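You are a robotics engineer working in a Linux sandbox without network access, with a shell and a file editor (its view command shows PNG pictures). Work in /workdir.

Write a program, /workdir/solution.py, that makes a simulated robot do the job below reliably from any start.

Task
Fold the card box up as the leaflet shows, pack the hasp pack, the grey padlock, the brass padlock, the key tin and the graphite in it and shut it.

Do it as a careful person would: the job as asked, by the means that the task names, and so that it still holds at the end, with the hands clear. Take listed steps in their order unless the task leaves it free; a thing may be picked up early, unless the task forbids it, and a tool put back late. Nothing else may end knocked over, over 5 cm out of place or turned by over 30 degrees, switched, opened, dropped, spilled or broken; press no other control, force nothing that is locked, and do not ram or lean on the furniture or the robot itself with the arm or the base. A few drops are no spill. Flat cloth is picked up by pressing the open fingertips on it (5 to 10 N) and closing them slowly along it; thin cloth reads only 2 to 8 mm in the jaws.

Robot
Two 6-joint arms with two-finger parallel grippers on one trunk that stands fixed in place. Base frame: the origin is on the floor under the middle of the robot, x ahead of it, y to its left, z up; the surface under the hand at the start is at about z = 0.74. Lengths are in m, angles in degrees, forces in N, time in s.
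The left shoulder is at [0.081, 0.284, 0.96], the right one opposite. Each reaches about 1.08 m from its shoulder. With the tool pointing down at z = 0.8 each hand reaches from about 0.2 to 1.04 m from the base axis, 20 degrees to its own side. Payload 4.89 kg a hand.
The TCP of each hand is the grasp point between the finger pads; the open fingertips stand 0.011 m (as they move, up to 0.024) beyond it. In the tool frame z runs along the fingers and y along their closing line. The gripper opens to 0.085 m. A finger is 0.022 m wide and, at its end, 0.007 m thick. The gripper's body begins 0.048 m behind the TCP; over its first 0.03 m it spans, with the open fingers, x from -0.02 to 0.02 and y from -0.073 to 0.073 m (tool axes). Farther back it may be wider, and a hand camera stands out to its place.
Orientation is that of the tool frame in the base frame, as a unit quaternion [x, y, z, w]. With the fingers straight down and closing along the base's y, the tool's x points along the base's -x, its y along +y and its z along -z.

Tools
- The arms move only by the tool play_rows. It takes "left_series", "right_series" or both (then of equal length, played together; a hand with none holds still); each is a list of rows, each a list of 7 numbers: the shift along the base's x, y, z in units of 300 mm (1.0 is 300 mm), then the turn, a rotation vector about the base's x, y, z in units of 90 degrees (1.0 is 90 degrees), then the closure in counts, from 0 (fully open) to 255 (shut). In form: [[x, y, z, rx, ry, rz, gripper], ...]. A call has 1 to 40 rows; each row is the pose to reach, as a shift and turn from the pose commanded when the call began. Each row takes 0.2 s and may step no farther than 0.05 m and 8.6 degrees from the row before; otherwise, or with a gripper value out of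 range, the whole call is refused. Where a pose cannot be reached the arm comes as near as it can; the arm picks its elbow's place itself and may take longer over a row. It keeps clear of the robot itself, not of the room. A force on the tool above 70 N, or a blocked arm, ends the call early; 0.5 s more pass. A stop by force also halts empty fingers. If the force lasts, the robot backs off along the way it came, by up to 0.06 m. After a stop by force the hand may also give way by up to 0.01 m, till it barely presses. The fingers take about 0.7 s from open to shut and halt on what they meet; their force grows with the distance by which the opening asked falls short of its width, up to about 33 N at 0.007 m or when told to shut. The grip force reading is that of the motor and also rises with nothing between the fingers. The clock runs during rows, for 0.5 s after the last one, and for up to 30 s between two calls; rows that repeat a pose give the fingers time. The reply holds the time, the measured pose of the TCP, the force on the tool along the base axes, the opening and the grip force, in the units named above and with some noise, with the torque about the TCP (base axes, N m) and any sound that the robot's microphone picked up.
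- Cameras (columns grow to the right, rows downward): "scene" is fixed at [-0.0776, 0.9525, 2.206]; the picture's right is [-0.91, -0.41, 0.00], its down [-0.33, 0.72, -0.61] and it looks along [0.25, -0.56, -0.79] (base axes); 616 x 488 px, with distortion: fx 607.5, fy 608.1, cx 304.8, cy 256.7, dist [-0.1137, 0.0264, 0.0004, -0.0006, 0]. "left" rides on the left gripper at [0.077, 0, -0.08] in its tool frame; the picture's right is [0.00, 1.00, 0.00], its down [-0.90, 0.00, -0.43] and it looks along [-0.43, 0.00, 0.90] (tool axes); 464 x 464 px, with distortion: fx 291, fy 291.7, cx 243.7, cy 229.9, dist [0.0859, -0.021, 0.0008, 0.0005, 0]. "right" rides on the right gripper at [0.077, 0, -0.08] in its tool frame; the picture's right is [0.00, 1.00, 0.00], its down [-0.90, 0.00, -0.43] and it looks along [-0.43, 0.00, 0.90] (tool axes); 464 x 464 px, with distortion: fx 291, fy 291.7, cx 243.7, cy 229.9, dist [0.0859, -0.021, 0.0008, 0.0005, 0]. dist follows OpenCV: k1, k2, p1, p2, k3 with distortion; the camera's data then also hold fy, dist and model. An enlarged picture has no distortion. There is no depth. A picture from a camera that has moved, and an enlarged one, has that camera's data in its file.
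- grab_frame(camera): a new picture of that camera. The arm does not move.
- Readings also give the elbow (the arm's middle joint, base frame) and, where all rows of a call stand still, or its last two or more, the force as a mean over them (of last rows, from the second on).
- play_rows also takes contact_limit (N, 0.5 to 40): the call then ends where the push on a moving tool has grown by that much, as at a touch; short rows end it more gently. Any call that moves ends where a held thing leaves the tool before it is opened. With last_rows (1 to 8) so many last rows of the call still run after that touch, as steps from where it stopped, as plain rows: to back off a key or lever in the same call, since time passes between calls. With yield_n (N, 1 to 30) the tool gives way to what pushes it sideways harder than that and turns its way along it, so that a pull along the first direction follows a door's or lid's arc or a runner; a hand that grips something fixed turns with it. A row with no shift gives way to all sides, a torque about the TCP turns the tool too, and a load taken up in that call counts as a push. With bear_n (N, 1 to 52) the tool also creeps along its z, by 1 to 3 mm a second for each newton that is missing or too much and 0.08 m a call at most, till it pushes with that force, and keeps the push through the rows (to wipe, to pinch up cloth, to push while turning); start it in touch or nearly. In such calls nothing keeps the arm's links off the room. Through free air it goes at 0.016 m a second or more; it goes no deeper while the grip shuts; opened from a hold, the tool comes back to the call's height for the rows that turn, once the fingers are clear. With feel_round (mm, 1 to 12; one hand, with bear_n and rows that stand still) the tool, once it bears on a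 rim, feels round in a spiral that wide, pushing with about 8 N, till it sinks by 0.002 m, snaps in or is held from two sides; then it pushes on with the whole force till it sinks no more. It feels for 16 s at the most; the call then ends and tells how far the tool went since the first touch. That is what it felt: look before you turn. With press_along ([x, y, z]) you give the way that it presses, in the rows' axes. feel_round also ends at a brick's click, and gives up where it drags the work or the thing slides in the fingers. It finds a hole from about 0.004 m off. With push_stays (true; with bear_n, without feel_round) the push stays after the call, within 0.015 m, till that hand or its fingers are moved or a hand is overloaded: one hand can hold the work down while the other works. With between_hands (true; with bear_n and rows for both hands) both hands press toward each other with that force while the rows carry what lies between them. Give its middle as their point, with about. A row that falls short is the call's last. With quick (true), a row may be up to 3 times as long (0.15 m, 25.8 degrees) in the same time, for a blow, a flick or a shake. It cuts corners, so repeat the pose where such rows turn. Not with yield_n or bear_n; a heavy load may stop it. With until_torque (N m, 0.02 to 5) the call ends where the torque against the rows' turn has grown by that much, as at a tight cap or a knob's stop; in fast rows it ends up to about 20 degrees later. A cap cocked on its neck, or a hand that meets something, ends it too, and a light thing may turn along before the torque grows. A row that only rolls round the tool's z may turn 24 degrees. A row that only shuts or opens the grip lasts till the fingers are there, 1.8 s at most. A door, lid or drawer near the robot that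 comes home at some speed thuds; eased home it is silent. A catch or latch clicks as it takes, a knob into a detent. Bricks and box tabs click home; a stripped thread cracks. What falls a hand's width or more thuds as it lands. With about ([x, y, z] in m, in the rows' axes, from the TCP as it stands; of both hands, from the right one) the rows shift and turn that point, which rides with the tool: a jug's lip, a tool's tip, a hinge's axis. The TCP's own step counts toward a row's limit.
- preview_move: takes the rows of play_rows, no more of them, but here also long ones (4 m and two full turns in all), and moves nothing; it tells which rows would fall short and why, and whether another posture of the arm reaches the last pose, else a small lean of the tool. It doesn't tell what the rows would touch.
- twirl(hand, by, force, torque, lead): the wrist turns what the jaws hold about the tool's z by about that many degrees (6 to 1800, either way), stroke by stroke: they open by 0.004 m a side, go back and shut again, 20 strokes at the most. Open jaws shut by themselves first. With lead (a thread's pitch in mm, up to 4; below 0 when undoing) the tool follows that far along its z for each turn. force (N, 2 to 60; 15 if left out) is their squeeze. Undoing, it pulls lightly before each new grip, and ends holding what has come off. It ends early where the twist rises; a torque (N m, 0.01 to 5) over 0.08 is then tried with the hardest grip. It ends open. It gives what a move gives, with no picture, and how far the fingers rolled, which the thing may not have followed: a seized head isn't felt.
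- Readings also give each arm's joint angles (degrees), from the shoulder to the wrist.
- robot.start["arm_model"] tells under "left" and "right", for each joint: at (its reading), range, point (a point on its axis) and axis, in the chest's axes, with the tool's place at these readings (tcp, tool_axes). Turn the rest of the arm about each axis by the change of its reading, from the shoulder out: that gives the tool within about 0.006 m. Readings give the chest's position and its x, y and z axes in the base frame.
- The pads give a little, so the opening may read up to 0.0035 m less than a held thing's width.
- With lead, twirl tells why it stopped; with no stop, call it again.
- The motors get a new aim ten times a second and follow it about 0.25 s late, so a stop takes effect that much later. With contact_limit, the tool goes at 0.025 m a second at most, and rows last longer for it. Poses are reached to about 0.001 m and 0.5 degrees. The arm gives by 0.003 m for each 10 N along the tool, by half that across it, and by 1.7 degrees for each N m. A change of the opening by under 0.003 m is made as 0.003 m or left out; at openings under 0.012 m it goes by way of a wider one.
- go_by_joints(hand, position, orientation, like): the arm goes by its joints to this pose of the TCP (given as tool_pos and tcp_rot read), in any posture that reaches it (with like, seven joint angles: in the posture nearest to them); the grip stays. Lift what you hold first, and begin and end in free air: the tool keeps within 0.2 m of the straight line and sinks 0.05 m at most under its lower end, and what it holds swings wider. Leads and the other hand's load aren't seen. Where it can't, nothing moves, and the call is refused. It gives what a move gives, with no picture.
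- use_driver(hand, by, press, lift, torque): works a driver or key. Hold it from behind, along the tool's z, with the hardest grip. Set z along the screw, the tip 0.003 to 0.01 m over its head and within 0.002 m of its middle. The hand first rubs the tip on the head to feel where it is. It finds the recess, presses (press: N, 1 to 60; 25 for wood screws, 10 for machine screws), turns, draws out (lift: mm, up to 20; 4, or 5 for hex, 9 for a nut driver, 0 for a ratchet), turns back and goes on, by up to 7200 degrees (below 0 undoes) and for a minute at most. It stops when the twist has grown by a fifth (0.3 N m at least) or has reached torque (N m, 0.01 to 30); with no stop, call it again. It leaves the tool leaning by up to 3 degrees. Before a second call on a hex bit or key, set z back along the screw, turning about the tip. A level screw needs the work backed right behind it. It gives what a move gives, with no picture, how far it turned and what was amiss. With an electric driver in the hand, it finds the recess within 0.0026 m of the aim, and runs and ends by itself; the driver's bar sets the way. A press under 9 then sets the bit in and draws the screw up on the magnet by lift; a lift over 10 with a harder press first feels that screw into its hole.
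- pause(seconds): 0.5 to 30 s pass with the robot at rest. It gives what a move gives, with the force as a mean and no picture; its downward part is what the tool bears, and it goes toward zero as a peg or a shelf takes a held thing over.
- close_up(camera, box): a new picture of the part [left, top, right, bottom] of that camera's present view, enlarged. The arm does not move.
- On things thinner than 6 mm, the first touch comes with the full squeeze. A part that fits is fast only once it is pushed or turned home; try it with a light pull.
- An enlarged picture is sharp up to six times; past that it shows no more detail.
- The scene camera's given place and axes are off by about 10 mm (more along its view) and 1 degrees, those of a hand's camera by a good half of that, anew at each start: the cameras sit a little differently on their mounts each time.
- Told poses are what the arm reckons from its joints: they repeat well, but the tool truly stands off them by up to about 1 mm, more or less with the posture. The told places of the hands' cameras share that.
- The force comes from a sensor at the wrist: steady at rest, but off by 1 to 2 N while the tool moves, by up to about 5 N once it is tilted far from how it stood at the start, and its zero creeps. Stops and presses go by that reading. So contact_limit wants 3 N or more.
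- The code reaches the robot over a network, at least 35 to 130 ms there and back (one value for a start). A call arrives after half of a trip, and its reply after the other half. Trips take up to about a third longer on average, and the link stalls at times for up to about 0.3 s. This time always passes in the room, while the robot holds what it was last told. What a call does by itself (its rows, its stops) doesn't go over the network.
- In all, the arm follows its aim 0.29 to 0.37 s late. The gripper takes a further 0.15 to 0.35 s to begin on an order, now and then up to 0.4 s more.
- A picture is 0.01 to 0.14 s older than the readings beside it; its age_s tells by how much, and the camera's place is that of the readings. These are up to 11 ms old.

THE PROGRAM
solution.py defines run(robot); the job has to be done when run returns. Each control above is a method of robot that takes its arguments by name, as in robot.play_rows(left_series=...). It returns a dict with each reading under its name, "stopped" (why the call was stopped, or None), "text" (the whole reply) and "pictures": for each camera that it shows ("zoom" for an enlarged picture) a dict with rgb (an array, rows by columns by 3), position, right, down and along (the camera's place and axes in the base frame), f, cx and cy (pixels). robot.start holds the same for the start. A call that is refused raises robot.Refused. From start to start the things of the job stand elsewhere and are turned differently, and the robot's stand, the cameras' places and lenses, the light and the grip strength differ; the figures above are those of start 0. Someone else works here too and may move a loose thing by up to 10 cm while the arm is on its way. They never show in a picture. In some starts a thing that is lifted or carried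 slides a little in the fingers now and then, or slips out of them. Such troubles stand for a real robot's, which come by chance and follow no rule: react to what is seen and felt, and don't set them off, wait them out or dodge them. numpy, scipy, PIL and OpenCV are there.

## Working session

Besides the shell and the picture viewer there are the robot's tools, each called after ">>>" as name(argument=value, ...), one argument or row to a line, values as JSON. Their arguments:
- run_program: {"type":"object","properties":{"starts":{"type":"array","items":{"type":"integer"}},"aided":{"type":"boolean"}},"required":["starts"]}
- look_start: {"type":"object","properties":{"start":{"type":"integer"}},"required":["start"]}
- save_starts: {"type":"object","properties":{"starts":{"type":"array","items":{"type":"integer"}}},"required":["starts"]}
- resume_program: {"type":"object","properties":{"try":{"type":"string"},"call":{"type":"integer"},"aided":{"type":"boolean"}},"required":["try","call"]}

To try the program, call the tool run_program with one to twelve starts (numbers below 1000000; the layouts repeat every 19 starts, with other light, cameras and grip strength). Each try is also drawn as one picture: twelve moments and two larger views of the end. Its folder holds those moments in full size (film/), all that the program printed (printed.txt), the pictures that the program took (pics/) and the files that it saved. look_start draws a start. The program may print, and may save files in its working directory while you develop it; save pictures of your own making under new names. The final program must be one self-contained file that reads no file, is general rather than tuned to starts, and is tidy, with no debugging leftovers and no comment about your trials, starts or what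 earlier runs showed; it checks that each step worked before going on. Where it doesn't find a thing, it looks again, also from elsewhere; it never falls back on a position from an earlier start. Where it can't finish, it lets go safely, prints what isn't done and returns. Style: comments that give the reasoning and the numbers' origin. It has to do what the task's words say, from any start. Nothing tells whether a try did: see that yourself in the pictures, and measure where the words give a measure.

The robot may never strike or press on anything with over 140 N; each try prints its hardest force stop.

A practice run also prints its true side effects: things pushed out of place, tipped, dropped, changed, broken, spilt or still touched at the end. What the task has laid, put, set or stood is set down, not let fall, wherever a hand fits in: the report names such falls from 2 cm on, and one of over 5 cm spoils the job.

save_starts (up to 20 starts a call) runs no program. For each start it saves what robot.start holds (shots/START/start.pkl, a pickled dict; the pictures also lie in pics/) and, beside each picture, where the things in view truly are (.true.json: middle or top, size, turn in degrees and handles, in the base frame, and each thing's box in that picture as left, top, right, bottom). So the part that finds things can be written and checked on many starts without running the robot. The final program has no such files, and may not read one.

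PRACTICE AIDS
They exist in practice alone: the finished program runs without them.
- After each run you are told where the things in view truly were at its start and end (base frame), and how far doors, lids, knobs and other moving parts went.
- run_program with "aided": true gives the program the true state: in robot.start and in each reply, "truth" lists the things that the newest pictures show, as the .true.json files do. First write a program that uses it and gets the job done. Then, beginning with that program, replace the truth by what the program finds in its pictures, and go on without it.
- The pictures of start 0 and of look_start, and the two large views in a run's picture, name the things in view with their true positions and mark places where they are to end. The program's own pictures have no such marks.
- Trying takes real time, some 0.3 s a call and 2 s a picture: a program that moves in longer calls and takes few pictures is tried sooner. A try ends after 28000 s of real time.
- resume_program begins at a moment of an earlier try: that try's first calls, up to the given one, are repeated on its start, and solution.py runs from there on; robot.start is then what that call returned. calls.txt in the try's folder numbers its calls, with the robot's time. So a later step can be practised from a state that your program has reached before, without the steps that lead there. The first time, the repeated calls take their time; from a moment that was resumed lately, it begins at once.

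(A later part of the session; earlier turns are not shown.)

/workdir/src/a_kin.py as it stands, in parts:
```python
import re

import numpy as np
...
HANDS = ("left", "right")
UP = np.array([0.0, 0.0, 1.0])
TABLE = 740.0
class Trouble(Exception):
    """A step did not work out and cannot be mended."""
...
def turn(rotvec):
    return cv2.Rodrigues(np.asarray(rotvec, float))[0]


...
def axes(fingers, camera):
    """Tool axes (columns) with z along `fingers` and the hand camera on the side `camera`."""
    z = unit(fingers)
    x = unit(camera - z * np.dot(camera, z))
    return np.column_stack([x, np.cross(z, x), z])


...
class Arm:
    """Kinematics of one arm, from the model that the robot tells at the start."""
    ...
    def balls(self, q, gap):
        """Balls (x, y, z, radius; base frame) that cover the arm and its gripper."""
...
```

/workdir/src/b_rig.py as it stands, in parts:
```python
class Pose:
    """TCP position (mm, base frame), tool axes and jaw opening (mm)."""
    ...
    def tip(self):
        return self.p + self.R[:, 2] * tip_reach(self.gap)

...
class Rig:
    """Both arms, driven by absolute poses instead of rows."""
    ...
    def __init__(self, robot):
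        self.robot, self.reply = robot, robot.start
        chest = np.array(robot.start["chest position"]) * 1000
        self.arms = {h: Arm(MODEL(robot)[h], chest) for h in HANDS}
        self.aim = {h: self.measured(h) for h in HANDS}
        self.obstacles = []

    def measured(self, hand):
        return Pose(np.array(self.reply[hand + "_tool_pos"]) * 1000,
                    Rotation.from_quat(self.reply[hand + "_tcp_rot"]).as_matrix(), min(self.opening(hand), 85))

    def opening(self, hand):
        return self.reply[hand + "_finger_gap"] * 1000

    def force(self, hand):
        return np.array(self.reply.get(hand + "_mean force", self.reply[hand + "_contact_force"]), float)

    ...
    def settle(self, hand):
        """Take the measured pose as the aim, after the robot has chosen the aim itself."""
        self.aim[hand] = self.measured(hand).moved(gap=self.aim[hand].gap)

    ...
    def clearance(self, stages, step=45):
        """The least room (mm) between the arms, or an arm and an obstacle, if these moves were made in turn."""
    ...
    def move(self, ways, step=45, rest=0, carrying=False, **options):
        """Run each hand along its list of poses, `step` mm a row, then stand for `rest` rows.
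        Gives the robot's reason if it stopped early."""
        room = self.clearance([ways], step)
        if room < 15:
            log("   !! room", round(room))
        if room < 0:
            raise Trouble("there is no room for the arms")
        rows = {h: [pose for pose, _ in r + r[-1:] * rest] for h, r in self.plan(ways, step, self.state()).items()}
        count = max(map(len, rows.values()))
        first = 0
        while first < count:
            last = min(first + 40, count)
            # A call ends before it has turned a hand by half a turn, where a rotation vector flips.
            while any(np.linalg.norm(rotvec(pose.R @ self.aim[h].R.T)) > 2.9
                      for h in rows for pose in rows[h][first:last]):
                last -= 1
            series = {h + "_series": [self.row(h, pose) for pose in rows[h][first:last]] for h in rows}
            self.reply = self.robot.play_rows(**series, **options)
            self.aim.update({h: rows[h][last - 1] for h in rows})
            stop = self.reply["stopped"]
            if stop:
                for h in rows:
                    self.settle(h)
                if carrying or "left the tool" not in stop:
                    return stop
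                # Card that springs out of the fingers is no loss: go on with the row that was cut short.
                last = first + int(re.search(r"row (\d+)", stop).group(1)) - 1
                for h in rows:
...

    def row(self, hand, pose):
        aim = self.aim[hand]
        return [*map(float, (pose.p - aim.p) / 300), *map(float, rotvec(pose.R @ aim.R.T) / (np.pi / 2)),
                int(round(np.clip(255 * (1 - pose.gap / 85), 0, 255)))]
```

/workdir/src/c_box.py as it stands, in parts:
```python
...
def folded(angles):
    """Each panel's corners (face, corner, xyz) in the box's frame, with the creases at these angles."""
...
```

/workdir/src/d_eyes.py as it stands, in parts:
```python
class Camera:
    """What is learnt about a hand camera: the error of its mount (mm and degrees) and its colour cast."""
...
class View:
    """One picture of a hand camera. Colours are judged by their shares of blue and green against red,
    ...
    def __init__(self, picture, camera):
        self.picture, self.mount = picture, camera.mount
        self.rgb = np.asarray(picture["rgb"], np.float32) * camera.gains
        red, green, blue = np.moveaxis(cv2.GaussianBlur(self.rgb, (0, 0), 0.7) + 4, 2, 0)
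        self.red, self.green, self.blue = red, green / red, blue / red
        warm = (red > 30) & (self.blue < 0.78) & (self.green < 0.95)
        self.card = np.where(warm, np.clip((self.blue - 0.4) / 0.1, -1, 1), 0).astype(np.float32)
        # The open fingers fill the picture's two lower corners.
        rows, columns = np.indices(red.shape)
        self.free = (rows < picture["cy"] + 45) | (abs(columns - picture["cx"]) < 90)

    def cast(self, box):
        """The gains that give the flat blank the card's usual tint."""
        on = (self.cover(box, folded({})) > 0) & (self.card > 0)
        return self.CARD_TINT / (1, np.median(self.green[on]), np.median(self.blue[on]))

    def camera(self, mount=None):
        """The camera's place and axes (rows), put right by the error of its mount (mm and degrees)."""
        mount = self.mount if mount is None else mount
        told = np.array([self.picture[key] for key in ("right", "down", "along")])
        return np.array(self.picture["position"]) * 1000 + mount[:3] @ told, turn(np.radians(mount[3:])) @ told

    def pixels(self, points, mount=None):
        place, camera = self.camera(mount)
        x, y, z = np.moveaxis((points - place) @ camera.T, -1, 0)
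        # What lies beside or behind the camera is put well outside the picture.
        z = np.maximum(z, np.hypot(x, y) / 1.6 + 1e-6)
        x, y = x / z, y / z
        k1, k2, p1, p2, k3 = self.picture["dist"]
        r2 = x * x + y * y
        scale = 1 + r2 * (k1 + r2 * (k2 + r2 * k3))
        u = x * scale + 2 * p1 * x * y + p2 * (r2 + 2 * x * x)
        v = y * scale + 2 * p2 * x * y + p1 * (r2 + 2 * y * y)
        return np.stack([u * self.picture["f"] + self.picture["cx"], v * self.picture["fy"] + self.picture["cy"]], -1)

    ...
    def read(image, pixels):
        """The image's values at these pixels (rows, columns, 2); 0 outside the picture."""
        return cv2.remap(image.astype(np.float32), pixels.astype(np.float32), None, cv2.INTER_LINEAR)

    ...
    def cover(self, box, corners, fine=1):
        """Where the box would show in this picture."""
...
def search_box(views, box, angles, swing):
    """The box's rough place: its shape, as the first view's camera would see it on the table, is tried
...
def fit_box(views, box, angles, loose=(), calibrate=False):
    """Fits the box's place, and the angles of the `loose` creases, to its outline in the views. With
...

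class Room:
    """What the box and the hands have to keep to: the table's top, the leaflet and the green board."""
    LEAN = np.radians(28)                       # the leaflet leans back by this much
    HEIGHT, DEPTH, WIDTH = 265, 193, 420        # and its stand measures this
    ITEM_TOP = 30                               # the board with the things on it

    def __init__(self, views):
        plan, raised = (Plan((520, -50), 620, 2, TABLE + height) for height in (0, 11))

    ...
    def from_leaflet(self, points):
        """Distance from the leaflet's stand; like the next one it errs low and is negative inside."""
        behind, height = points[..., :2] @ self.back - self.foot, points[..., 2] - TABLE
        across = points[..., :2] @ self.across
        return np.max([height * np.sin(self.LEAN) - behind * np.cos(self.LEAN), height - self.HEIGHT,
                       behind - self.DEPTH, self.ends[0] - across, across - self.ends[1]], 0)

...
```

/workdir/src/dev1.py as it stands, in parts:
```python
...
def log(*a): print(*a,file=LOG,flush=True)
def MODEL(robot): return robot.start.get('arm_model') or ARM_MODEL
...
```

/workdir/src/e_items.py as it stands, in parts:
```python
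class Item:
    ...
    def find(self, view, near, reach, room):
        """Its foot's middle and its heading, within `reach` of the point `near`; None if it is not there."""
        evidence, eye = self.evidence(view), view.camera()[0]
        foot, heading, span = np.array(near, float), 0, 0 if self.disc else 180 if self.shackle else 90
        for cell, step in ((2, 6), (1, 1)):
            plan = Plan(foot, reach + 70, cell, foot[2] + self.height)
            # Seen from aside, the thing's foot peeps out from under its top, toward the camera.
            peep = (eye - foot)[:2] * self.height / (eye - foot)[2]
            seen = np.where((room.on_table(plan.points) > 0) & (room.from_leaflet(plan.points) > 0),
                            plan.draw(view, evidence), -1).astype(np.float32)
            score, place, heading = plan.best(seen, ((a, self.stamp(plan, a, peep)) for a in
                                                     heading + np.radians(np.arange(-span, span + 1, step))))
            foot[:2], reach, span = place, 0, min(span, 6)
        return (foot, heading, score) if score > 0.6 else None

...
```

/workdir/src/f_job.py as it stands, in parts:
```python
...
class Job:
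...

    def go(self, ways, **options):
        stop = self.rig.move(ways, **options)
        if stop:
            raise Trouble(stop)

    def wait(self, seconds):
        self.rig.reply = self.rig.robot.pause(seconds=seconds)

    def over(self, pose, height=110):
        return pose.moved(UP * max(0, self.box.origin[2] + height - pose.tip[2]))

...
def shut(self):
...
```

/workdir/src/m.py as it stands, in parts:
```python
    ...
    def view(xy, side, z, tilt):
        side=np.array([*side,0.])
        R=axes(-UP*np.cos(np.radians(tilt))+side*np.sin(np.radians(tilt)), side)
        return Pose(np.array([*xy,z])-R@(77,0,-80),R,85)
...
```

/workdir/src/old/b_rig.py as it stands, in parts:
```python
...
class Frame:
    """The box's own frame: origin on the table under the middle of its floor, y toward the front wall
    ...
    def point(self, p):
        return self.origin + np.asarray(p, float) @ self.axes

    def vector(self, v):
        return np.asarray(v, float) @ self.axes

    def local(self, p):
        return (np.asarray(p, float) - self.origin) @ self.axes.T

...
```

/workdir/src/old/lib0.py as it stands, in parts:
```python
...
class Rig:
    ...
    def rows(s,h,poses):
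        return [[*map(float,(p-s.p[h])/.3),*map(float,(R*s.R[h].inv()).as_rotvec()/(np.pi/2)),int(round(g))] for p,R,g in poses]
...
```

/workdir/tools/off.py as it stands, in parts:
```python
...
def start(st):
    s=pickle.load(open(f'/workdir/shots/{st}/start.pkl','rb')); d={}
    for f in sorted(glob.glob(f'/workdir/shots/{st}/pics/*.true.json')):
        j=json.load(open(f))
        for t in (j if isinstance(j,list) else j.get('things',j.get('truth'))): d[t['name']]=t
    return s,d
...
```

View /workdir/start0/pics/000_scene.png

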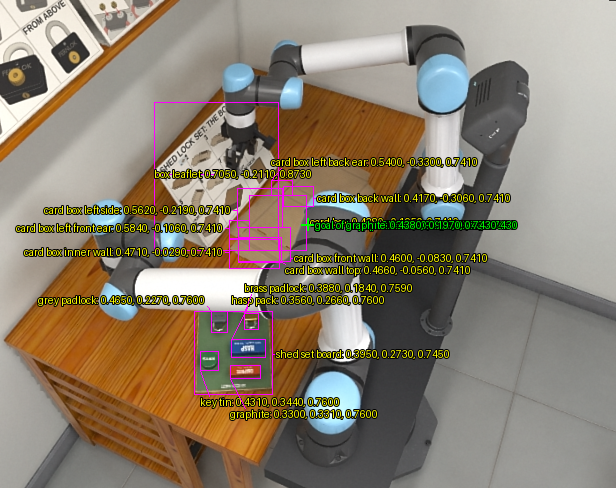

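View /workdir/v/lay.png

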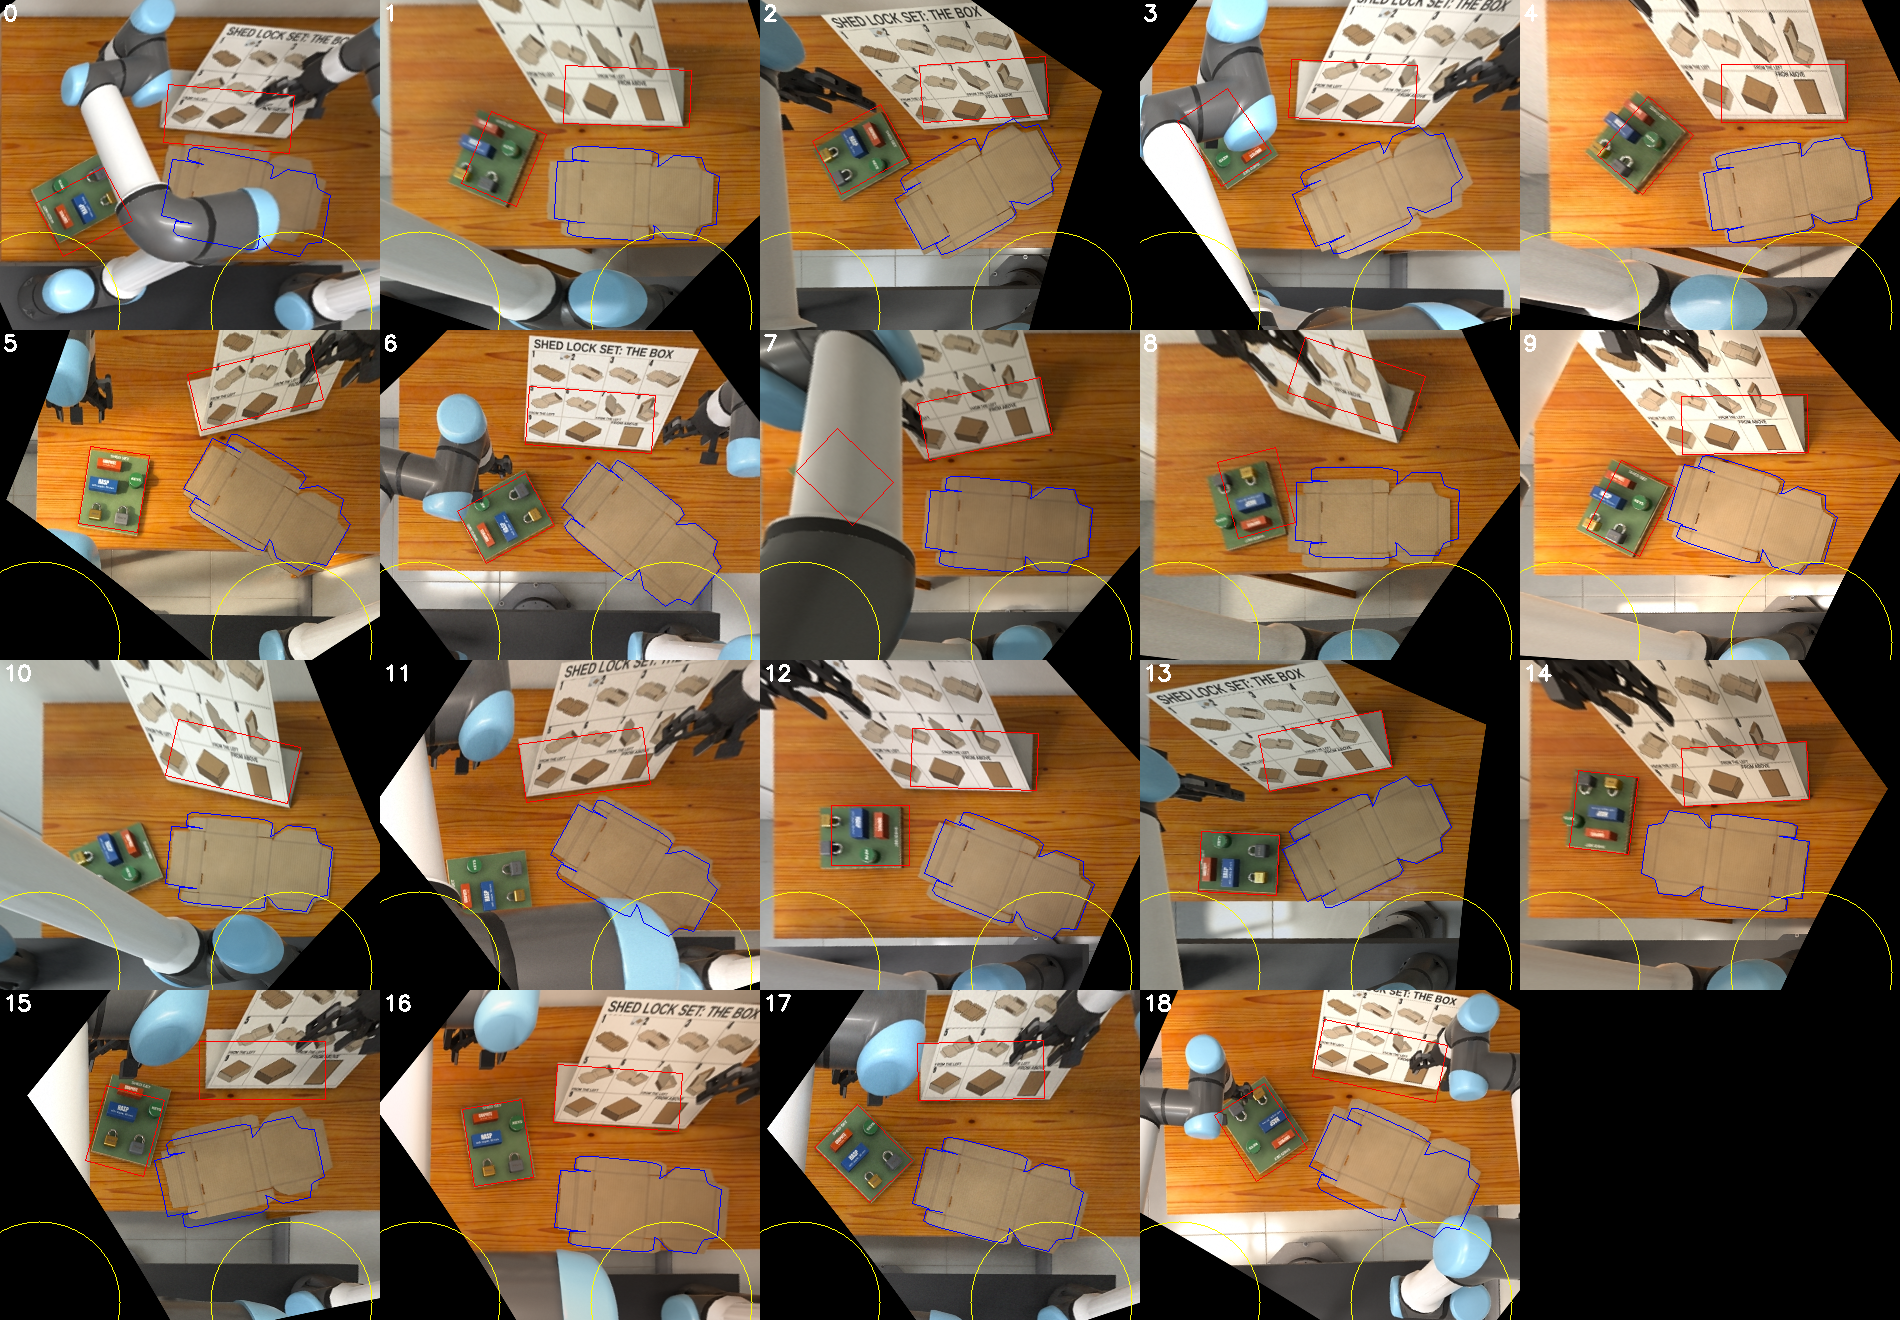

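View /workdir/v/leaf.png

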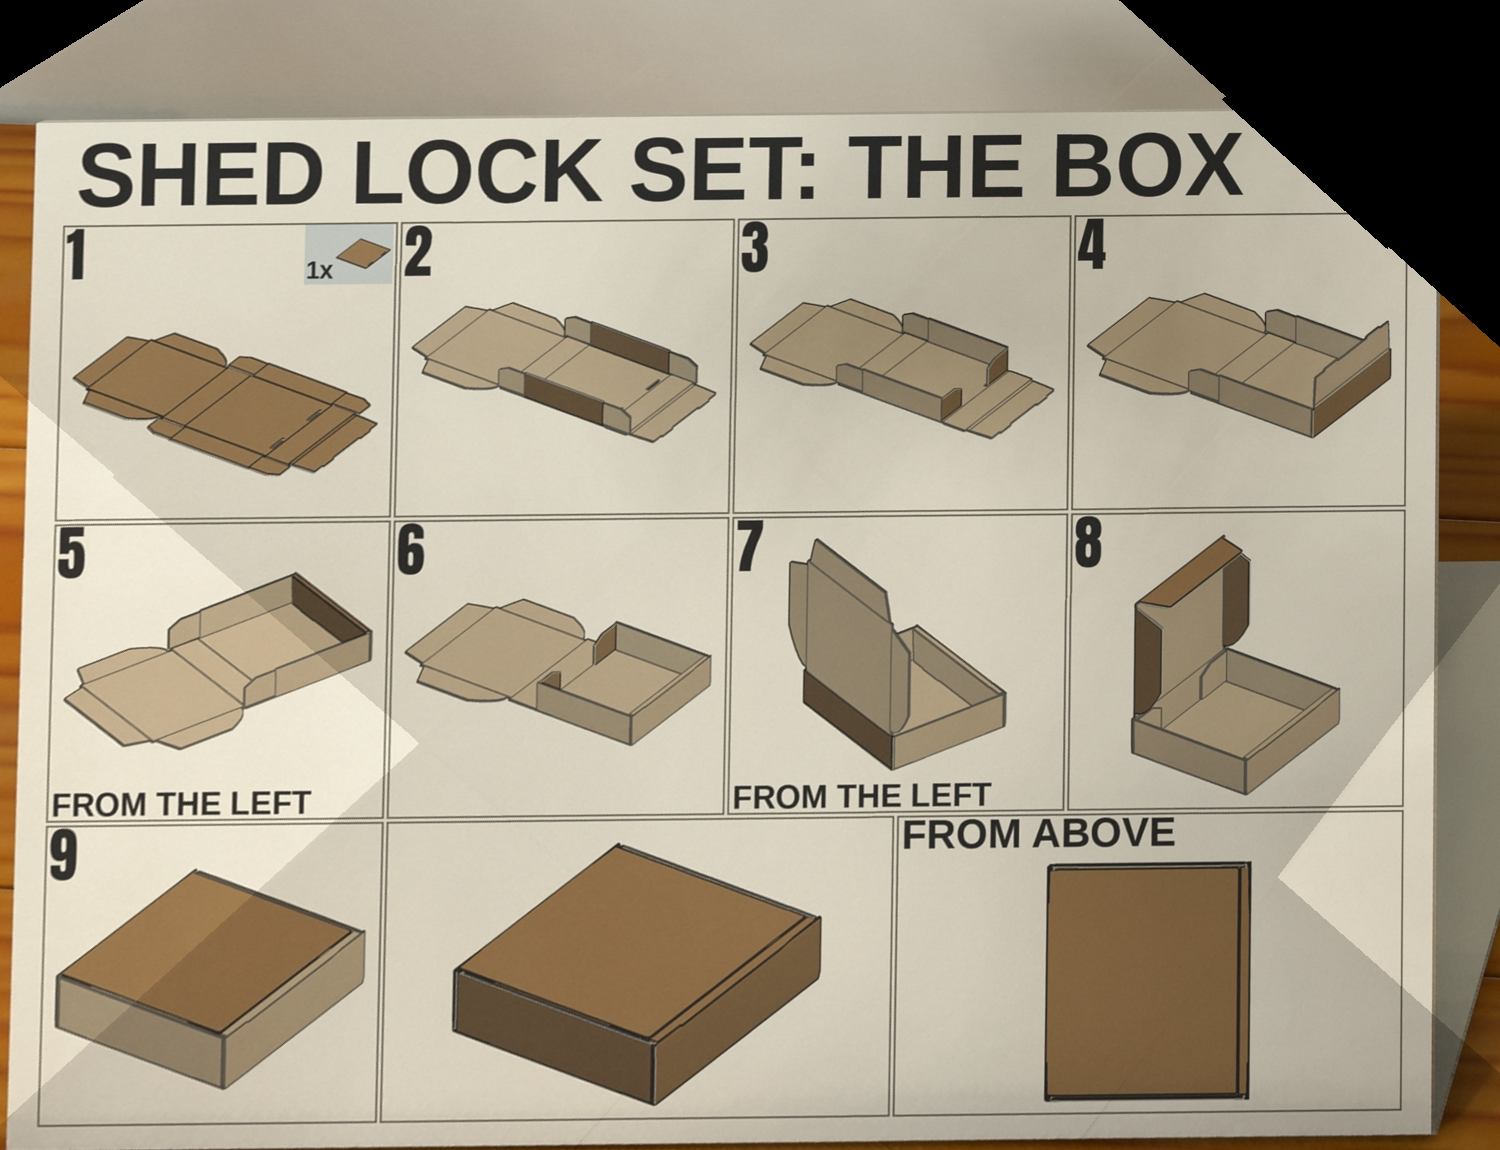

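```bash
cd /workdir && cat runs/038_start17/log.txt | cut -c1-220; echo ----; cat runs/039_start17/log.txt | cut -c1-220; echo ---; cat runs/022_start17/log.txt | cut -c1-200; cat runs/025_start17/log.txt | cut -c1-250
```

```text
[309s] off FL [-5.8  9.5 45.7] FR [1.2 0.  0.1] at[0.1 0.2 2. ] tilt0 tuck=37 rbe=83 lbe=83 llw=94 rlw=93 rs=92 ls=90 wt=92 
[320s] peak FL [-5.   9.  45.3] FR [ 0.7 -3.5  1.2] at[0.1 0.2 2. ] tilt0 tuck=115 
   hold [-1.8  2.1  0. ] [-0.1  0.4 15.6]
[341s] pinched FL [-0.1  0.7 15.8] FR [-0.5 -1.9 -0.1] at[ 0.3 -0.2  1. ] tilt0 tuck=70 
[348s] raised FL [-0.4 -0.2 15.7] FR [-0.5  0.6 -0.2] at[ 0.3 -0.2  1. ] tilt0 tuck=47 bw=81 rs=90 lid=14 lbe=89 rbe=89 
[364s] free FL [-0.8 -0.8 -1. ] FR [ 0.9  0.8 -0.5] at[ 0.3 -0.2  1. ] tilt0 tuck=67 bw=35 lbe=85 rbe=85 lid=5 
   grip hasp pack 37.6 13.6
   weight [-0.3 -0.2 -1.3]
   put (array([-34.5,  32.9,  12. ]), 1.0, 0)
   grip grey padlock 45.1 20.4
   weight [-0.  -0.2 -1.9]
   put (array([-51.7, -36.9,  12. ]), -179.0, 0)
   grip brass padlock 39.9 19.7
   weight [ 0.3 -0.4 -2.1]
   put (array([  7.3, -36.1,  11. ]), -180.0, 0)
   grip key tin 46.0 18.6
   weight [-0.2 -0.3 -0.3]
   put (array([51.5, 34.5, 12. ]), 91.0, 0)
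   grip graphite 25.6 12.7
   weight [-0.5 -0.2 -0. ]
   put (array([ 61.2, -33.5,  12. ]), 90.0, 0)
[467s] packed FL [ 0.3 -0.  -0.1] FR [0.9 0.2 0.5] at[ 0.4 -0.2  1. ] tilt0 iw=87 
[473s] under FL [-1.7 -1.2 -0.6] FR [ 0.9 -0.3  1. ] at[ 0.4 -0.3  1. ] tilt0 fw=89 
[480s] T158 FL [-2.1 -1.2 -0.5] FR [ 1.9 -1.9  2.7] at[ 0.4 -0.3  1. ] tilt0 lid=78 bw=90 rbe=90 lbe=90 
[483s] tuck65 FL [-2.4 -0.9 -0.7] FR [ 2.  -1.1  2.4] at[ 0.4 -0.3  1. ] tilt0  
[485s] tuck85 FL [-2.  -1.  -0.4] FR [ 1.7 -1.3  2.3] at[ 0.4 -0.3  1. ] tilt0  
[487s] tuck104 FL [-2.3 -0.3 -1.2] FR [ 1.9 -1.   2.3] at[ 0.4 -0.3  1. ] tilt0 rfe=90 
[489s] T163 FL [-2.2 -1.  -0.6] FR [-1.2 -2.7  8.3] at[ 0.4 -0.3  1. ] tilt0 tuck=47 lid=85 
[491s] T169 FL [-2.3 -1.1 -1.3] FR [-2.5 -5.3 22. ] at[ 0.4 -0.3  1. ] tilt0 tuck=22 lid=87 
[493s] away FL [-1.9 -1.  -0.9] FR [-2.5 -5.7 22.5] at[ 0.4 -0.3  1. ] tilt0 tuck=18 
[495s] T176 FL [-2. -1. -1.] FR [-8.3 -6.  40.9] at[ 0.4 -0.3  1. ] tilt0 lid=89 tuck=-1 
[504s] let go FL [-1.8 -1.1 -0.7] FR [0.9 0.4 0.4] at[0.4 0.7 1. ] tilt0 tuck=25 lid=82 bw=89 
[515s] later FL [-1.9 -1.1 -0.6] FR [1.  0.  0.2] at[0.4 0.7 1. ] tilt0  
----
[473s] under FL [-2.  -0.9 -0.7] FR [ 1.1 -0.6  1. ] at[ 0.4 -0.3  1. ] tilt0 tuck=67 iw=87 lid=5 rlw=93 llw=94 rs=90 ls=89 bw=35 lbe=85 wt=92 fw=89 
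[480s] T158 FL [-2.  -0.7 -0.9] FR [ 1.9 -1.6  3.1] at[ 0.4 -0.3  1. ] tilt0 lid=66 bw=90 rbe=90 lbe=90 
[483s] tuck65 FL [-1.8  0.1 -1.1] FR [ 1.9 -1.6  3.6] at[ 0.4 -0.3  1. ] tilt0 tuck=69 
[485s] tuck85 FL [-2.   1.1 -0.1] FR [ 1.4 -2.2  3.1] at[ 0.4 -0.3  1. ] tilt0 tuck=85 
[487s] tuck104 FL [-1.2  2.3 -1.3] FR [ 1.4 -3.4  4.7] at[ 0.4 -0.3  1. ] tilt0 tuck=99 lid=65 rfe=90 
[489s] T163 FL [-0.9  1.8 -1. ] FR [-0.2 -2.6  4.8] at[ 0.4 -0.3  1. ] tilt0 tuck=97 lid=73 
[491s] T169 FL [-1.8  1.8 -2.5] FR [-0.5 -2.7  6.7] at[ 0.4 -0.3  1. ] tilt0 tuck=96 lid=79 
[493s] away FL [-1.8 -1.1 -1. ] FR [ 0.6 -2.1  3.7] at[ 0.4 -0.3  1. ] tilt0 lid=80 
[495s] T176 FL [-1.9 -1.2 -0.9] FR [ 2.1 -0.8  3.5] at[ 0.4 -0.3  1. ] tilt0 lid=85 tuck=94 
[496s] T181 FL [-1.9 -0.9 -1.1] FR [ 1.1 -0.6  3.3] at[ 0.4 -0.3  1. ] tilt0 lid=91 tuck=90 
[498s] T184 FL [-1.7 -1.1 -1. ] FR [ 1.9 -1.3  7.3] at[ 0.4 -0.3  1. ] tilt0 lid=92 tuck=88 
[506s] let go FL [-1.8 -1.1 -1.2] FR [ 0.7 -0.6 -0.5] at[ 0.4 -0.3  1. ] tilt0  
[518s] later FL [-1.7 -1.2 -1. ] FR [ 0.7 -0.4 -0.3] at[ 0.4 -0.3  1. ] tilt0  
---
   hold [-4.9  4.6  0. ] [-3.  -0.1 43.8]
   table -1.0 [0.5 0.6 0.2]
   push 14.2 41.5 [-14.   -1.4   0.5] edge 46.7
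[15s] pried FL [-1.3  1.3 44.3] FR [-5.3  0.6  5.1] at[ 1.2 -0.4  1. ] tilt0 rs=77 
[18s] off FL [-1.5  1.6 44.3] FR [ 0.5  0.3 -0.5] at[ 1.2 -0.4  1. ] tilt0 rs=37 
[33s] peak FL [-0.9  1.2 43.7] FR [-4.8 -1.  10.9] at[ 1.2 -0.4  1. ] tilt0 rbe=-28 rs=147 
[39s] side FL [ 0.2 -0.6  0. ] FR [-0.3  0.2 -0.6] at[-1.  0.  2.] tilt0 rbe=-13 rs=87 rfe=-13 
   hold [-3.1  1.3  0. ] [-5.   0.2 43.9]
   table -0.9 [0.4 0.6 2.6]
   push 17.2 41.5 [17.5 -0.7  0.8] edge 46.9
[53s] pried FL [6.4 4.  8.3] FR [-4.9 -0.7 42.8] at[-0.6  0.7  1. ] tilt0 ls=75 
[55s] off FL [ 0.6 -0.1 -0. ] FR [-4.8 -0.6 43.4] at[-0.6  0.7  1. ] tilt0 ls=36 
[70s] peak FL [6.  1.2 8.7] FR [-4.8 -0.6 43.3] at[-0.6  0.7  1. ] tilt0 ls=145 lfe=-24 lbe=-24 
[76s] side FL [0.3 0.1 0. ] FR [-0.3 -0.2 -0.2] at[-0.6  0.7  2. ] tilt0 ls=86 lfe=-10 lbe=-10 
   hold [-3.  1.  0.] [-3.2 -7.4 45. ]
[93s] ear peak FL [0.6 0.2 0. ] FR [-2.6 -5.4 44.8] at[0.9 0.6 1. ] tilt0 lfe=155 ls=88 
[96s] ear FL [ 0.5 -0.1 -0.5] FR [-2.4 -4.4 44.7] at[0.6 1.6 1. ] tilt0 lfe=83 ls=86 
[105s] ear peak FL [ 0.9  0.2 -0.2] FR [-2.4 -3.4 44.3] at[0.6 1.6 1. ] tilt0 rfe=155 
[108s] ear FL [-0.2 -0.1  0.4] FR [-2.4 -3.3 44.5] at[0.6 1.6 1. ] tilt0 rfe=83 
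   table -0.8 [-0.2 -0.   2.9]
   push 15.4 44 [ 0.4 14.7  4.4] edge 49.1
[119s] pried FL [0.6 3.2 3.5] FR [-1.9 -4.1 43.8] at[-0.2 -0.3  1. ] tilt0 iw=68 wt=20 
[121s] off FL [ 0.5 -0.9  0.5] FR [-2.4 -3.1 44.6] at[-0.2 -0.3  1. ] tilt0 iw=32 wt=7 
[125s] up FL [0.3 2.5 0.7] FR [-2.3 -3.2 43.9] at[ 0.8 -0.   1. ] tilt0 iw=66 wt=20 fw=50 rfe=84 rs=86 
[127s] flat FL [0.8 1.3 3.5] FR [-2.5 -3.4 44.2] at[ 0.8 -0.   1. ] tilt0 iw=70 fw=72 rfe=87 lfe=87 rs=85 
[129s] 195 FL [-2.9  2.9 17.5] FR [-2.1 -3.4 43.5] at[ 0.8 -0.   1. ] tilt0 iw=76 wt=24 fw=88 rfe=89 lfe=89 
    gap 45.095952254958284 46.4 3.0
[132s] 212 FL [-5.7  9.7 26.7] FR [-1.9 -3.9 43.1] at[ 0.8 -0.   1. ] tilt0 wt=30 iw=75 fw=92 rfe=105 lfe=103 
    gap 38.284888373893246 42.0 10.5
[135s] 230 FL [-5.2  1.5 26.4] FR [-1.9 -3.6 43.1] at[ 0.8 -0.   1. ] tilt0 wt=58 iw=79 fw=86 lfe=89 rfe=89 rs=88 
    gap 31.216866904872482 34.0 0.9
[137s] 245 FL [ -2.4 -10.7  15.4] FR [-2.  -2.8 43.5] at[ 0.8 -0.   1. ] tilt0 iw=86 
    gap 24.313993793328663 29.6 10.4
[139s] 257 FL [ -2.6 -17.9  21.7] FR [-1.9 -1.7 43.3] at[ 0.8 -0.   1. ] tilt0 wt=60 iw=84 
    gap 17.9031376179788 29.6 25.6
[140s] 266 FL [ -3.  -21.5  25.4] FR [-1.7 -0.7 43.2] at[ 0.8 -0.   1. ] tilt0 wt=62 iw=82 
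    gap 12.211946603458003 29.6 25.9
[142s] 274 FL [ -1.2 -28.3  24.6] FR [-1.6  1.  43.2] at[0.6 0.9 1. ] tilt0 wt=63 iw=81 rs=89 
    gap 6.354869494345351 29.6 25.8
 43.2]
right_still pressing with: 45
right_moment: [-0.34, 0.11, 0.03]
right_finger_gap: 0.0636
right_gripper_force: 17.9
right_joint angles: [2.0, 18.0, 0.0, 144.4, 166.6, 78.7, -74.5]
right_elbow: [0.191, -0.4092, 1.364]
left joints allow a turn about the tool's z of: [200.0, -140.0]
chest position: [-0.001, 0.0, 0.96]
chest axes: [[1.0, 0.0, 0.0012], [0.0, 1.0, 0.0001], [-0.0012, -0.0001, 1.0]]
TROUBLE stopped in row 3 (left hand): the held thing left the tool; the commanded pose is now the measured one
[146s] trouble FL [ 0.3 -0.  -0.2] FR [-2.6  1.1 44. ] at[0.6 0.9 1. ] tilt0 iw=52 wt=36 fw=49 rfe=85 lfe=84 rs=87 stopped in row 3 (left hand): the held thing left the tool; the commanded pose is now
[127s] up FL [-1.2  1.5  3.4] FR [-2.5 -3.2 44.2] at[0.4 0.1 1. ] tilt0 iw=65 wt=20 rfe=87 fw=74 rs=85 lbe=-10 ls=84 lfe=87 
[130s] open FL [-1.1  0.   3.2] FR [-2.3 -3.4 43.9] at[0.4 0.1 1. ] tilt0 wt=18 rfe=88 iw=59 fw=79 lfe=88 rbe=-13 
[138s] rolled FL [-2.2  0.4 11.8] FR [-2.  -2.9 43.5] at[0.4 0.1 1. ] tilt0 rfe=90 wt=49 iw=122 fw=90 rs=87 lfe=90 ls=87 
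    gap 11.0 13.2 8.3
   !! room 7
[142s] over FL [-1.7  1.   7.2] FR [-0.1 -0.   0. ] at[0.4 0.1 1. ] tilt0 wt=52 iw=121 
   !! room 6
46 11 [60.5 84.  54.5] 11.5 {'stopped': None, 'clock': 144.7}
[145s] press FL [1.1 2.2 3.1] FR [-6.  -2.8 22.4] at[0.4 0.1 2. ] tilt0 wt=62 iw=114 ls=88 rs=88 
   !! room 7
46 0 [60.8 83.5 54. ] 9.2 {'stopped': None, 'clock': 146.5}
[146s] press FL [1.9 2.7 2.6] FR [-5.6 -3.6 21.7] at[ 0.6 -0.8  2. ] tilt0 wt=66 
   !! room 7
42 0 [60.6 83.7 53.6] 9.2 {'stopped': None, 'clock': 147.9}
[148s] press FL [2.9 2.5 1.9] FR [-8.2 -2.6 31.7] at[ 0.6 -0.8  2. ] tilt0  
   !! room 7
38 0 [60.7 83.8 53.4] 9.2 {'stopped': None, 'clock': 149.3}
[149s] press FL [3.7 2.2 1.6] FR [-10.6  -3.2  42.4] at[ 0.6 -0.8  2. ] tilt0  
   !! room 9
38 11 [60.8 83.4 51. ] 11.1 {'stopped': None, 'clock': 151.1, 'heard': 'click, click'}
[151s] press FL [ 1.6 -0.2  0.2] FR [-9.2 -3.6 38.1] at[ 0.6 -0.8  2. ] tilt0 wt=92 iw=89 fw=90 ls=89 rs=89  heard: click, click
   !! room 9
38 0 [60.9 83.3 51. ] 9.700000000000001 {'stopped': None, 'clock': 152.9}
[153s] press FL [0.1 1.  0.7] FR [-8.2 -3.9 35.7] at[ 1.6 -0.6  2. ] tilt0  
   !! room 9
[155s] opened FL [ 0.4 -0.3  0.2] FR [-7.8 -4.  35.1] at[ 1.6 -0.6  2. ] tilt0 wt=95 iw=86 
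   !! room 8
[157s] free FL [ 0.  -0.1  0. ] FR [-0.   0.6 -0.4] at[1.3 0.4 2. ] tilt0 wt=94 
```

```bash
cd /workdir
git init -q 2>/dev/null; mv src/f_job.py src/old/f_job_ctx3.py
python3 - <<'E'
import re
p='/workdir/src/b_rig.py'; s=open(p).read()
s=s.replace('Arm(MODEL(robot)[h], chest)','Arm(robot.start["arm_model"][h], chest)')
s=s.replace('        self.obstacles = []\n','        self.obstacles, self.clicks = [], 0\n')
s=s.replace('''        if room < 15:
            log("   !! room", round(room))
''','''        if room < 6: log("   !! room", round(room))  # dev
''')
s=s.replace('''            self.aim.update({h: rows[h][last - 1] for h in rows})
''','''            self.clicks += str(self.reply.get("heard")).count("click")
            self.aim.update({h: rows[h][last - 1] for h in rows})
''')
s=s.replace('''    def row(self, hand, pose):''','''    def go(self, ways, **options):
        """A move that has no reason to stop early."""
        stop = self.move(ways, **options)
        if stop:
            raise Trouble(stop)

    def wait(self, seconds):
        self.reply = self.robot.pause(seconds=seconds)

    def row(self, hand, pose):''')
open(p,'w').write(s)
p='/workdir/src/d_eyes.py'; s=open(p).read()
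s=s.replace('''class Room:''','''def scan_crease(views, box, angles, name):
    """The angle of one crease at which the box covers the most card and the least wood. Where the
    pictures cannot tell, the angle stays as it was expected."""
    def score(angle):
        corners = folded({**angles, name: angle})
        covered = sum(view.card[view.cover(box, corners) > 0].sum() for view in views)
        return covered - 3 * abs(angle - angles.get(name, 0))

    return max([angles.get(name, 0), *range(-15, 111, 5)], key=score)


class Room:''')
open(p,'w').write(s)
E
cat > src/f_work.py <<'E'


class Worker:
    """Seeing and getting about: what every step of the job needs."""

    def __init__(self, robot):
        self.robot, self.rig = robot, Rig(robot)
        self.cameras = {hand: Camera() for hand in HANDS}
        self.box = self.room = self.front = self.back = None
        self.bent = {}      # the creases' angles as they are believed to be

    def top(self):
        return max(panel[..., 2].max() for panel in folded(self.bent).values())

    @staticmethod
    def over(pose, height):
        return pose.moved(UP * max(0, TABLE + height - pose.tip[2]))

    def travel(self, goals, height=None):
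        """Up, across and down to the goals: together where there is room, else in turn or round each other."""
        height = max(self.top() + 35, 70) if height is None else height
        best, most = None, 0
        for level, aside, order in itertools.product((height, max(height, 300)), (0, 70, 150), (None, HANDS, HANDS[::-1])):
            out = {h: np.array([0, aside if h == "left" else -aside, 0]) for h in goals}
            up = {h: self.over(self.rig.aim[h], level) for h in goals}
            down = {h: [self.over(goal, level), goal] for h, goal in goals.items()}
            stages = [{h: [up[h]] + down[h] for h in goals}]
            if aside:
                stages = [{h: [up[h], up[h].moved(out[h])] for h in goals},
                          {h: [down[h][0].moved(out[h])] for h in goals}, down]
            if order:
                if len(goals) == 1:
                    continue
                stages = [{h: ways[h]} for ways in stages for h in order]
            try:
                room = self.rig.clearance(stages)
            except Trouble:
                continue
            if room > most + 2:
                best, most = stages, room
            # No way can have more room than there is at its ends.
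            if room > min(20, self.rig.room_at_ends(stages) - 3):
                break
        if best is None:
            raise Trouble("no free way was found for the arms")
        for ways in best:
            self.rig.go(ways, rest=1)
        for hand in goals:
            self.rig.settle(hand)

    def stand_clear(self):
        """Lets go of any card, draws the fingers back the way they point and lifts both hands."""
        for hand in HANDS:
            aim = self.rig.aim[hand]
            if aim.tip[2] < TABLE + 250:
                loose = aim.moved(gap=min(self.rig.opening(hand) + 12, 85))
                drawn = loose.moved(-aim.R[:, 2] * 60)
                for way in ([loose, loose], [drawn, self.over(drawn, 260)]):
                    with contextlib.suppress(Trouble):
                        self.rig.move({hand: way}, step=20, rest=1)
                self.rig.settle(hand)

    @staticmethod
    def eye(spot, height, side=(-1, 0, 0), tilt=20):
        """The open hand's pose that has its camera `height` over `spot`, on that side of the fingers. The
        camera squints at them by 25 degrees, so with a tilt of 20 it looks nearly straight down."""
        R = axes(np.sin(np.radians(tilt)) * np.array(side) - np.cos(np.radians(tilt)) * UP, np.array(side))
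        return Pose(np.array([*spot[:2], TABLE + height]) - R @ (77, 0, -80), R, 85)

    def snap(self, hand):
        return View(self.robot.grab_frame(camera=hand)["pictures"][hand], self.cameras[hand])

    def views_from(self, goals, height=None):
        self.travel(goals, height)
        return [self.snap(hand) for hand in goals]

    def overview(self, shift):
        """From 470 mm up the two cameras take in all of the table that the arms can work on."""
        return self.views_from({"right": self.eye((520 + shift, -260 - shift), 470),
                                "left": self.eye((520 + shift, 170 + shift), 470)}, 300)

    def survey(self):
        """Finds the blank, learns the cameras' errors from it and maps the table."""
        views = [View(self.robot.start["pictures"][hand], self.cameras[hand]) for hand in HANDS]
        for shift in (0, -90, 90):
            views = self.overview(shift) + views
            rough = search_box(views[:2], Frame(500, -150, 0), {}, 180)
            self.box = Frame(*rough.origin[:2], rough.heading)
            self.front, self.back = HANDS[::-1] if self.box.mirrored else HANDS
            # A mount's error turns with the hand and the blank does not, so rolled views tell them apart.
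            close = []
            for away, side, tilt in ((230, 1, 0), (110, -1, 20)):
                with contextlib.suppress(Trouble):
                    close += self.views_from({
                        hand: self.eye(self.box.point((0, -77 + e * away, 0)), 410, self.box.vector((0, e * side, 0)), tilt)
                        for hand, e in ((self.front, 1), (self.back, -1))}, 290)
            close += self.views_from(self.look_poses(), 285)
            self.box, _, agree, share = fit_box(views[:2] + close, self.box, {}, calibrate=True)
            log("   survey", agree, round(share, 2), len(close), *[c.mount for c in self.cameras.values()])  # dev
            if share < 0.7 or agree < 400:
                for camera in self.cameras.values():
                    camera.mount[:] = 0
                continue
            for camera in self.cameras.values():
                camera.gains *= np.mean([view.cast(self.box) for view in close if view.camera is camera], 0)
            views = [View(view.picture, view.camera) for view in views + close]
            with contextlib.suppress(Trouble):
                self.room = Room(views)
                self.rig.obstacles.append(lambda balls: (self.room.from_leaflet(balls[:, :3]) - balls[:, 3]).min())
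                self.compare()  # dev
                return
        raise Trouble("the blank, the leaflet or the board was not found")

    def look_poses(self, shift=0):
        return {self.front: self.eye(self.box.point((20 + shift, 30, 0)), 400 - shift),
                self.back: self.eye(self.box.point((20 + shift, -250, 0)), 400 - shift)}

    def make_out(self, views, loose=()):
        """Finds the box in the views, and the angles of the creases `loose`. Tells whether it did."""
        fits = []
        for search in (False, True):
            box = search_box(views, self.box, self.bent, 45) if search else self.box
            box, bent, agree, share = fit_box(views, box, self.bent)
            if loose:
                for name in loose * min(len(loose), 2):
                    bent[name] = scan_crease(views, box, bent, name)
                box, bent, agree, share = fit_box(views, box, bent, loose)
            fits.append((agree, share, box, bent))
            if share > 0.85:
                break
        agree, share, box, bent = max(fits, key=lambda fit: fit[0])
        log("   look", [(a, round(s, 2)) for a, s, *_ in fits], {name: round(bent[name]) for name in loose})  # dev
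        if agree < 50 or share < 0.6:
            return False
        self.box, self.bent = box, bent
        self.compare()  # dev
        return True

    def look(self, *loose):
        """Looks at the box from above, if need be from other places too."""
        for shift in (0, -60, 50):
            with contextlib.suppress(Trouble):
                if self.make_out(self.views_from(self.look_poses(shift)), loose):
                    return
        if not self.make_out(self.overview(0), loose):
            raise Trouble("the box was not found")

    def in_place(self, hands):
        """Whether the box is still where it was seen, judged from where these hands are."""
        views = [self.snap(hand) for hand in hands]
        box, _, agree, share = fit_box(views, self.box, self.bent)
        moved = np.linalg.norm(box.origin - self.box.origin)
        log("   glance", agree, round(share, 2), self.box.local(box.origin), round(np.degrees(box.heading - self.box.heading), 1))  # dev
        return agree >= 12 and share > 0.55 and moved < 5 and abs(box.heading - self.box.heading) < np.radians(2)

    def arrive(self, goals):
        """Brings the hands to poses at the box. It may be moved while they are on their way, so they stop
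        just over it for a glance, and look afresh if that leaves a doubt."""
        for doubts in range(4):
            self.travel({hand: self.over(pose, max(self.top() + 22, 45)) for hand, pose in goals.items()})
            if self.in_place(goals):
                break
            before = self.box
            self.look()
            twist = turn(UP * (self.box.heading - before.heading))
            goals = {hand: Pose(self.box.point(before.local(pose.p)), twist @ pose.R, pose.gap)
                     for hand, pose in goals.items()}
            if doubts and np.linalg.norm(self.box.origin - before.origin) < 3:
                self.travel({hand: self.over(pose, max(self.top() + 22, 45)) for hand, pose in goals.items()})
                break
        else:
            raise Trouble("the box does not stay in its place")
        self.rig.go({hand: [pose] for hand, pose in goals.items()}, step=15)

    def hold(self, hand, against=(0, 0), newtons=45):
        """Presses the card to the table and keeps pressing. With a friction of 0.4, 45 N stand up to a
        push of 15 N; the hand also leans 7 N into the push that is to come from `against`."""
        aim = self.rig.aim[hand]
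        down = aim.moved(-UP * (aim.tip[2] - TABLE + 2))
        self.rig.go({hand: [down]}, step=2)
        pressing = dict(bear_n=newtons, press_along=[0, 0, -1], push_stays=True)
        self.rig.go({hand: [down]}, rest=2, **pressing)
        self.rig.settle(hand)
        # Sideways the arm gives 1 mm for every 3 N.
        excess = self.rig.force(hand) * (1, 1, 0) + 7 * self.box.vector([*against, 0])
        self.rig.go({hand: [self.rig.aim[hand].moved(excess / 3)]}, rest=1, **pressing)
        self.rig.settle(hand)
        log("   hold", self.box.axes @ self.rig.force(hand), self.box.local(self.rig.measured(hand).tip))  # dev
        if self.rig.force(hand)[2] < newtons / 2:
            raise Trouble("the card is not held down")

    def release(self, hand):
        self.rig.go({hand: [self.rig.aim[hand].moved(UP * 25)]}, step=13, rest=1)
        self.rig.settle(hand)

    def repeat(self, act, done, tries=4):
        """Does `act` until `done` says that it has worked."""
        for attempt in range(tries):
            try:
                act(attempt)
            except Trouble as trouble:
                print("Starting the step again:", trouble)
                self.stand_clear()
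            if done():
                return
        raise Trouble(f"it did not work in {tries} attempts")
E
python3 - <<'E'
p='/workdir/src/a_kin.py'; s=open(p).read()
s=s.replace('import re\n','import contextlib\nimport itertools\nimport re\n',1)
open(p,'w').write(s)
p='/workdir/src/d_eyes.py'; s=open(p).read()
s=s.replace('self.picture, self.mount = picture, camera.mount','self.picture, self.camera, self.mount = picture, camera, camera.mount')
s=s.replace('def camera(self, mount=None)','def station(self, mount=None)').replace('self.camera(mount)','self.station(mount)').replace('.camera()','.station()')
open(p,'w').write(s)
p='/workdir/src/e_items.py'; s=open(p).read()
s=s.replace('.camera()','.station()'); open(p,'w').write(s)
E
grep -n "on_plane" src/*.py
```

```text
src/d_eyes.py:55:    def on_plane(self, pixels, height):
```

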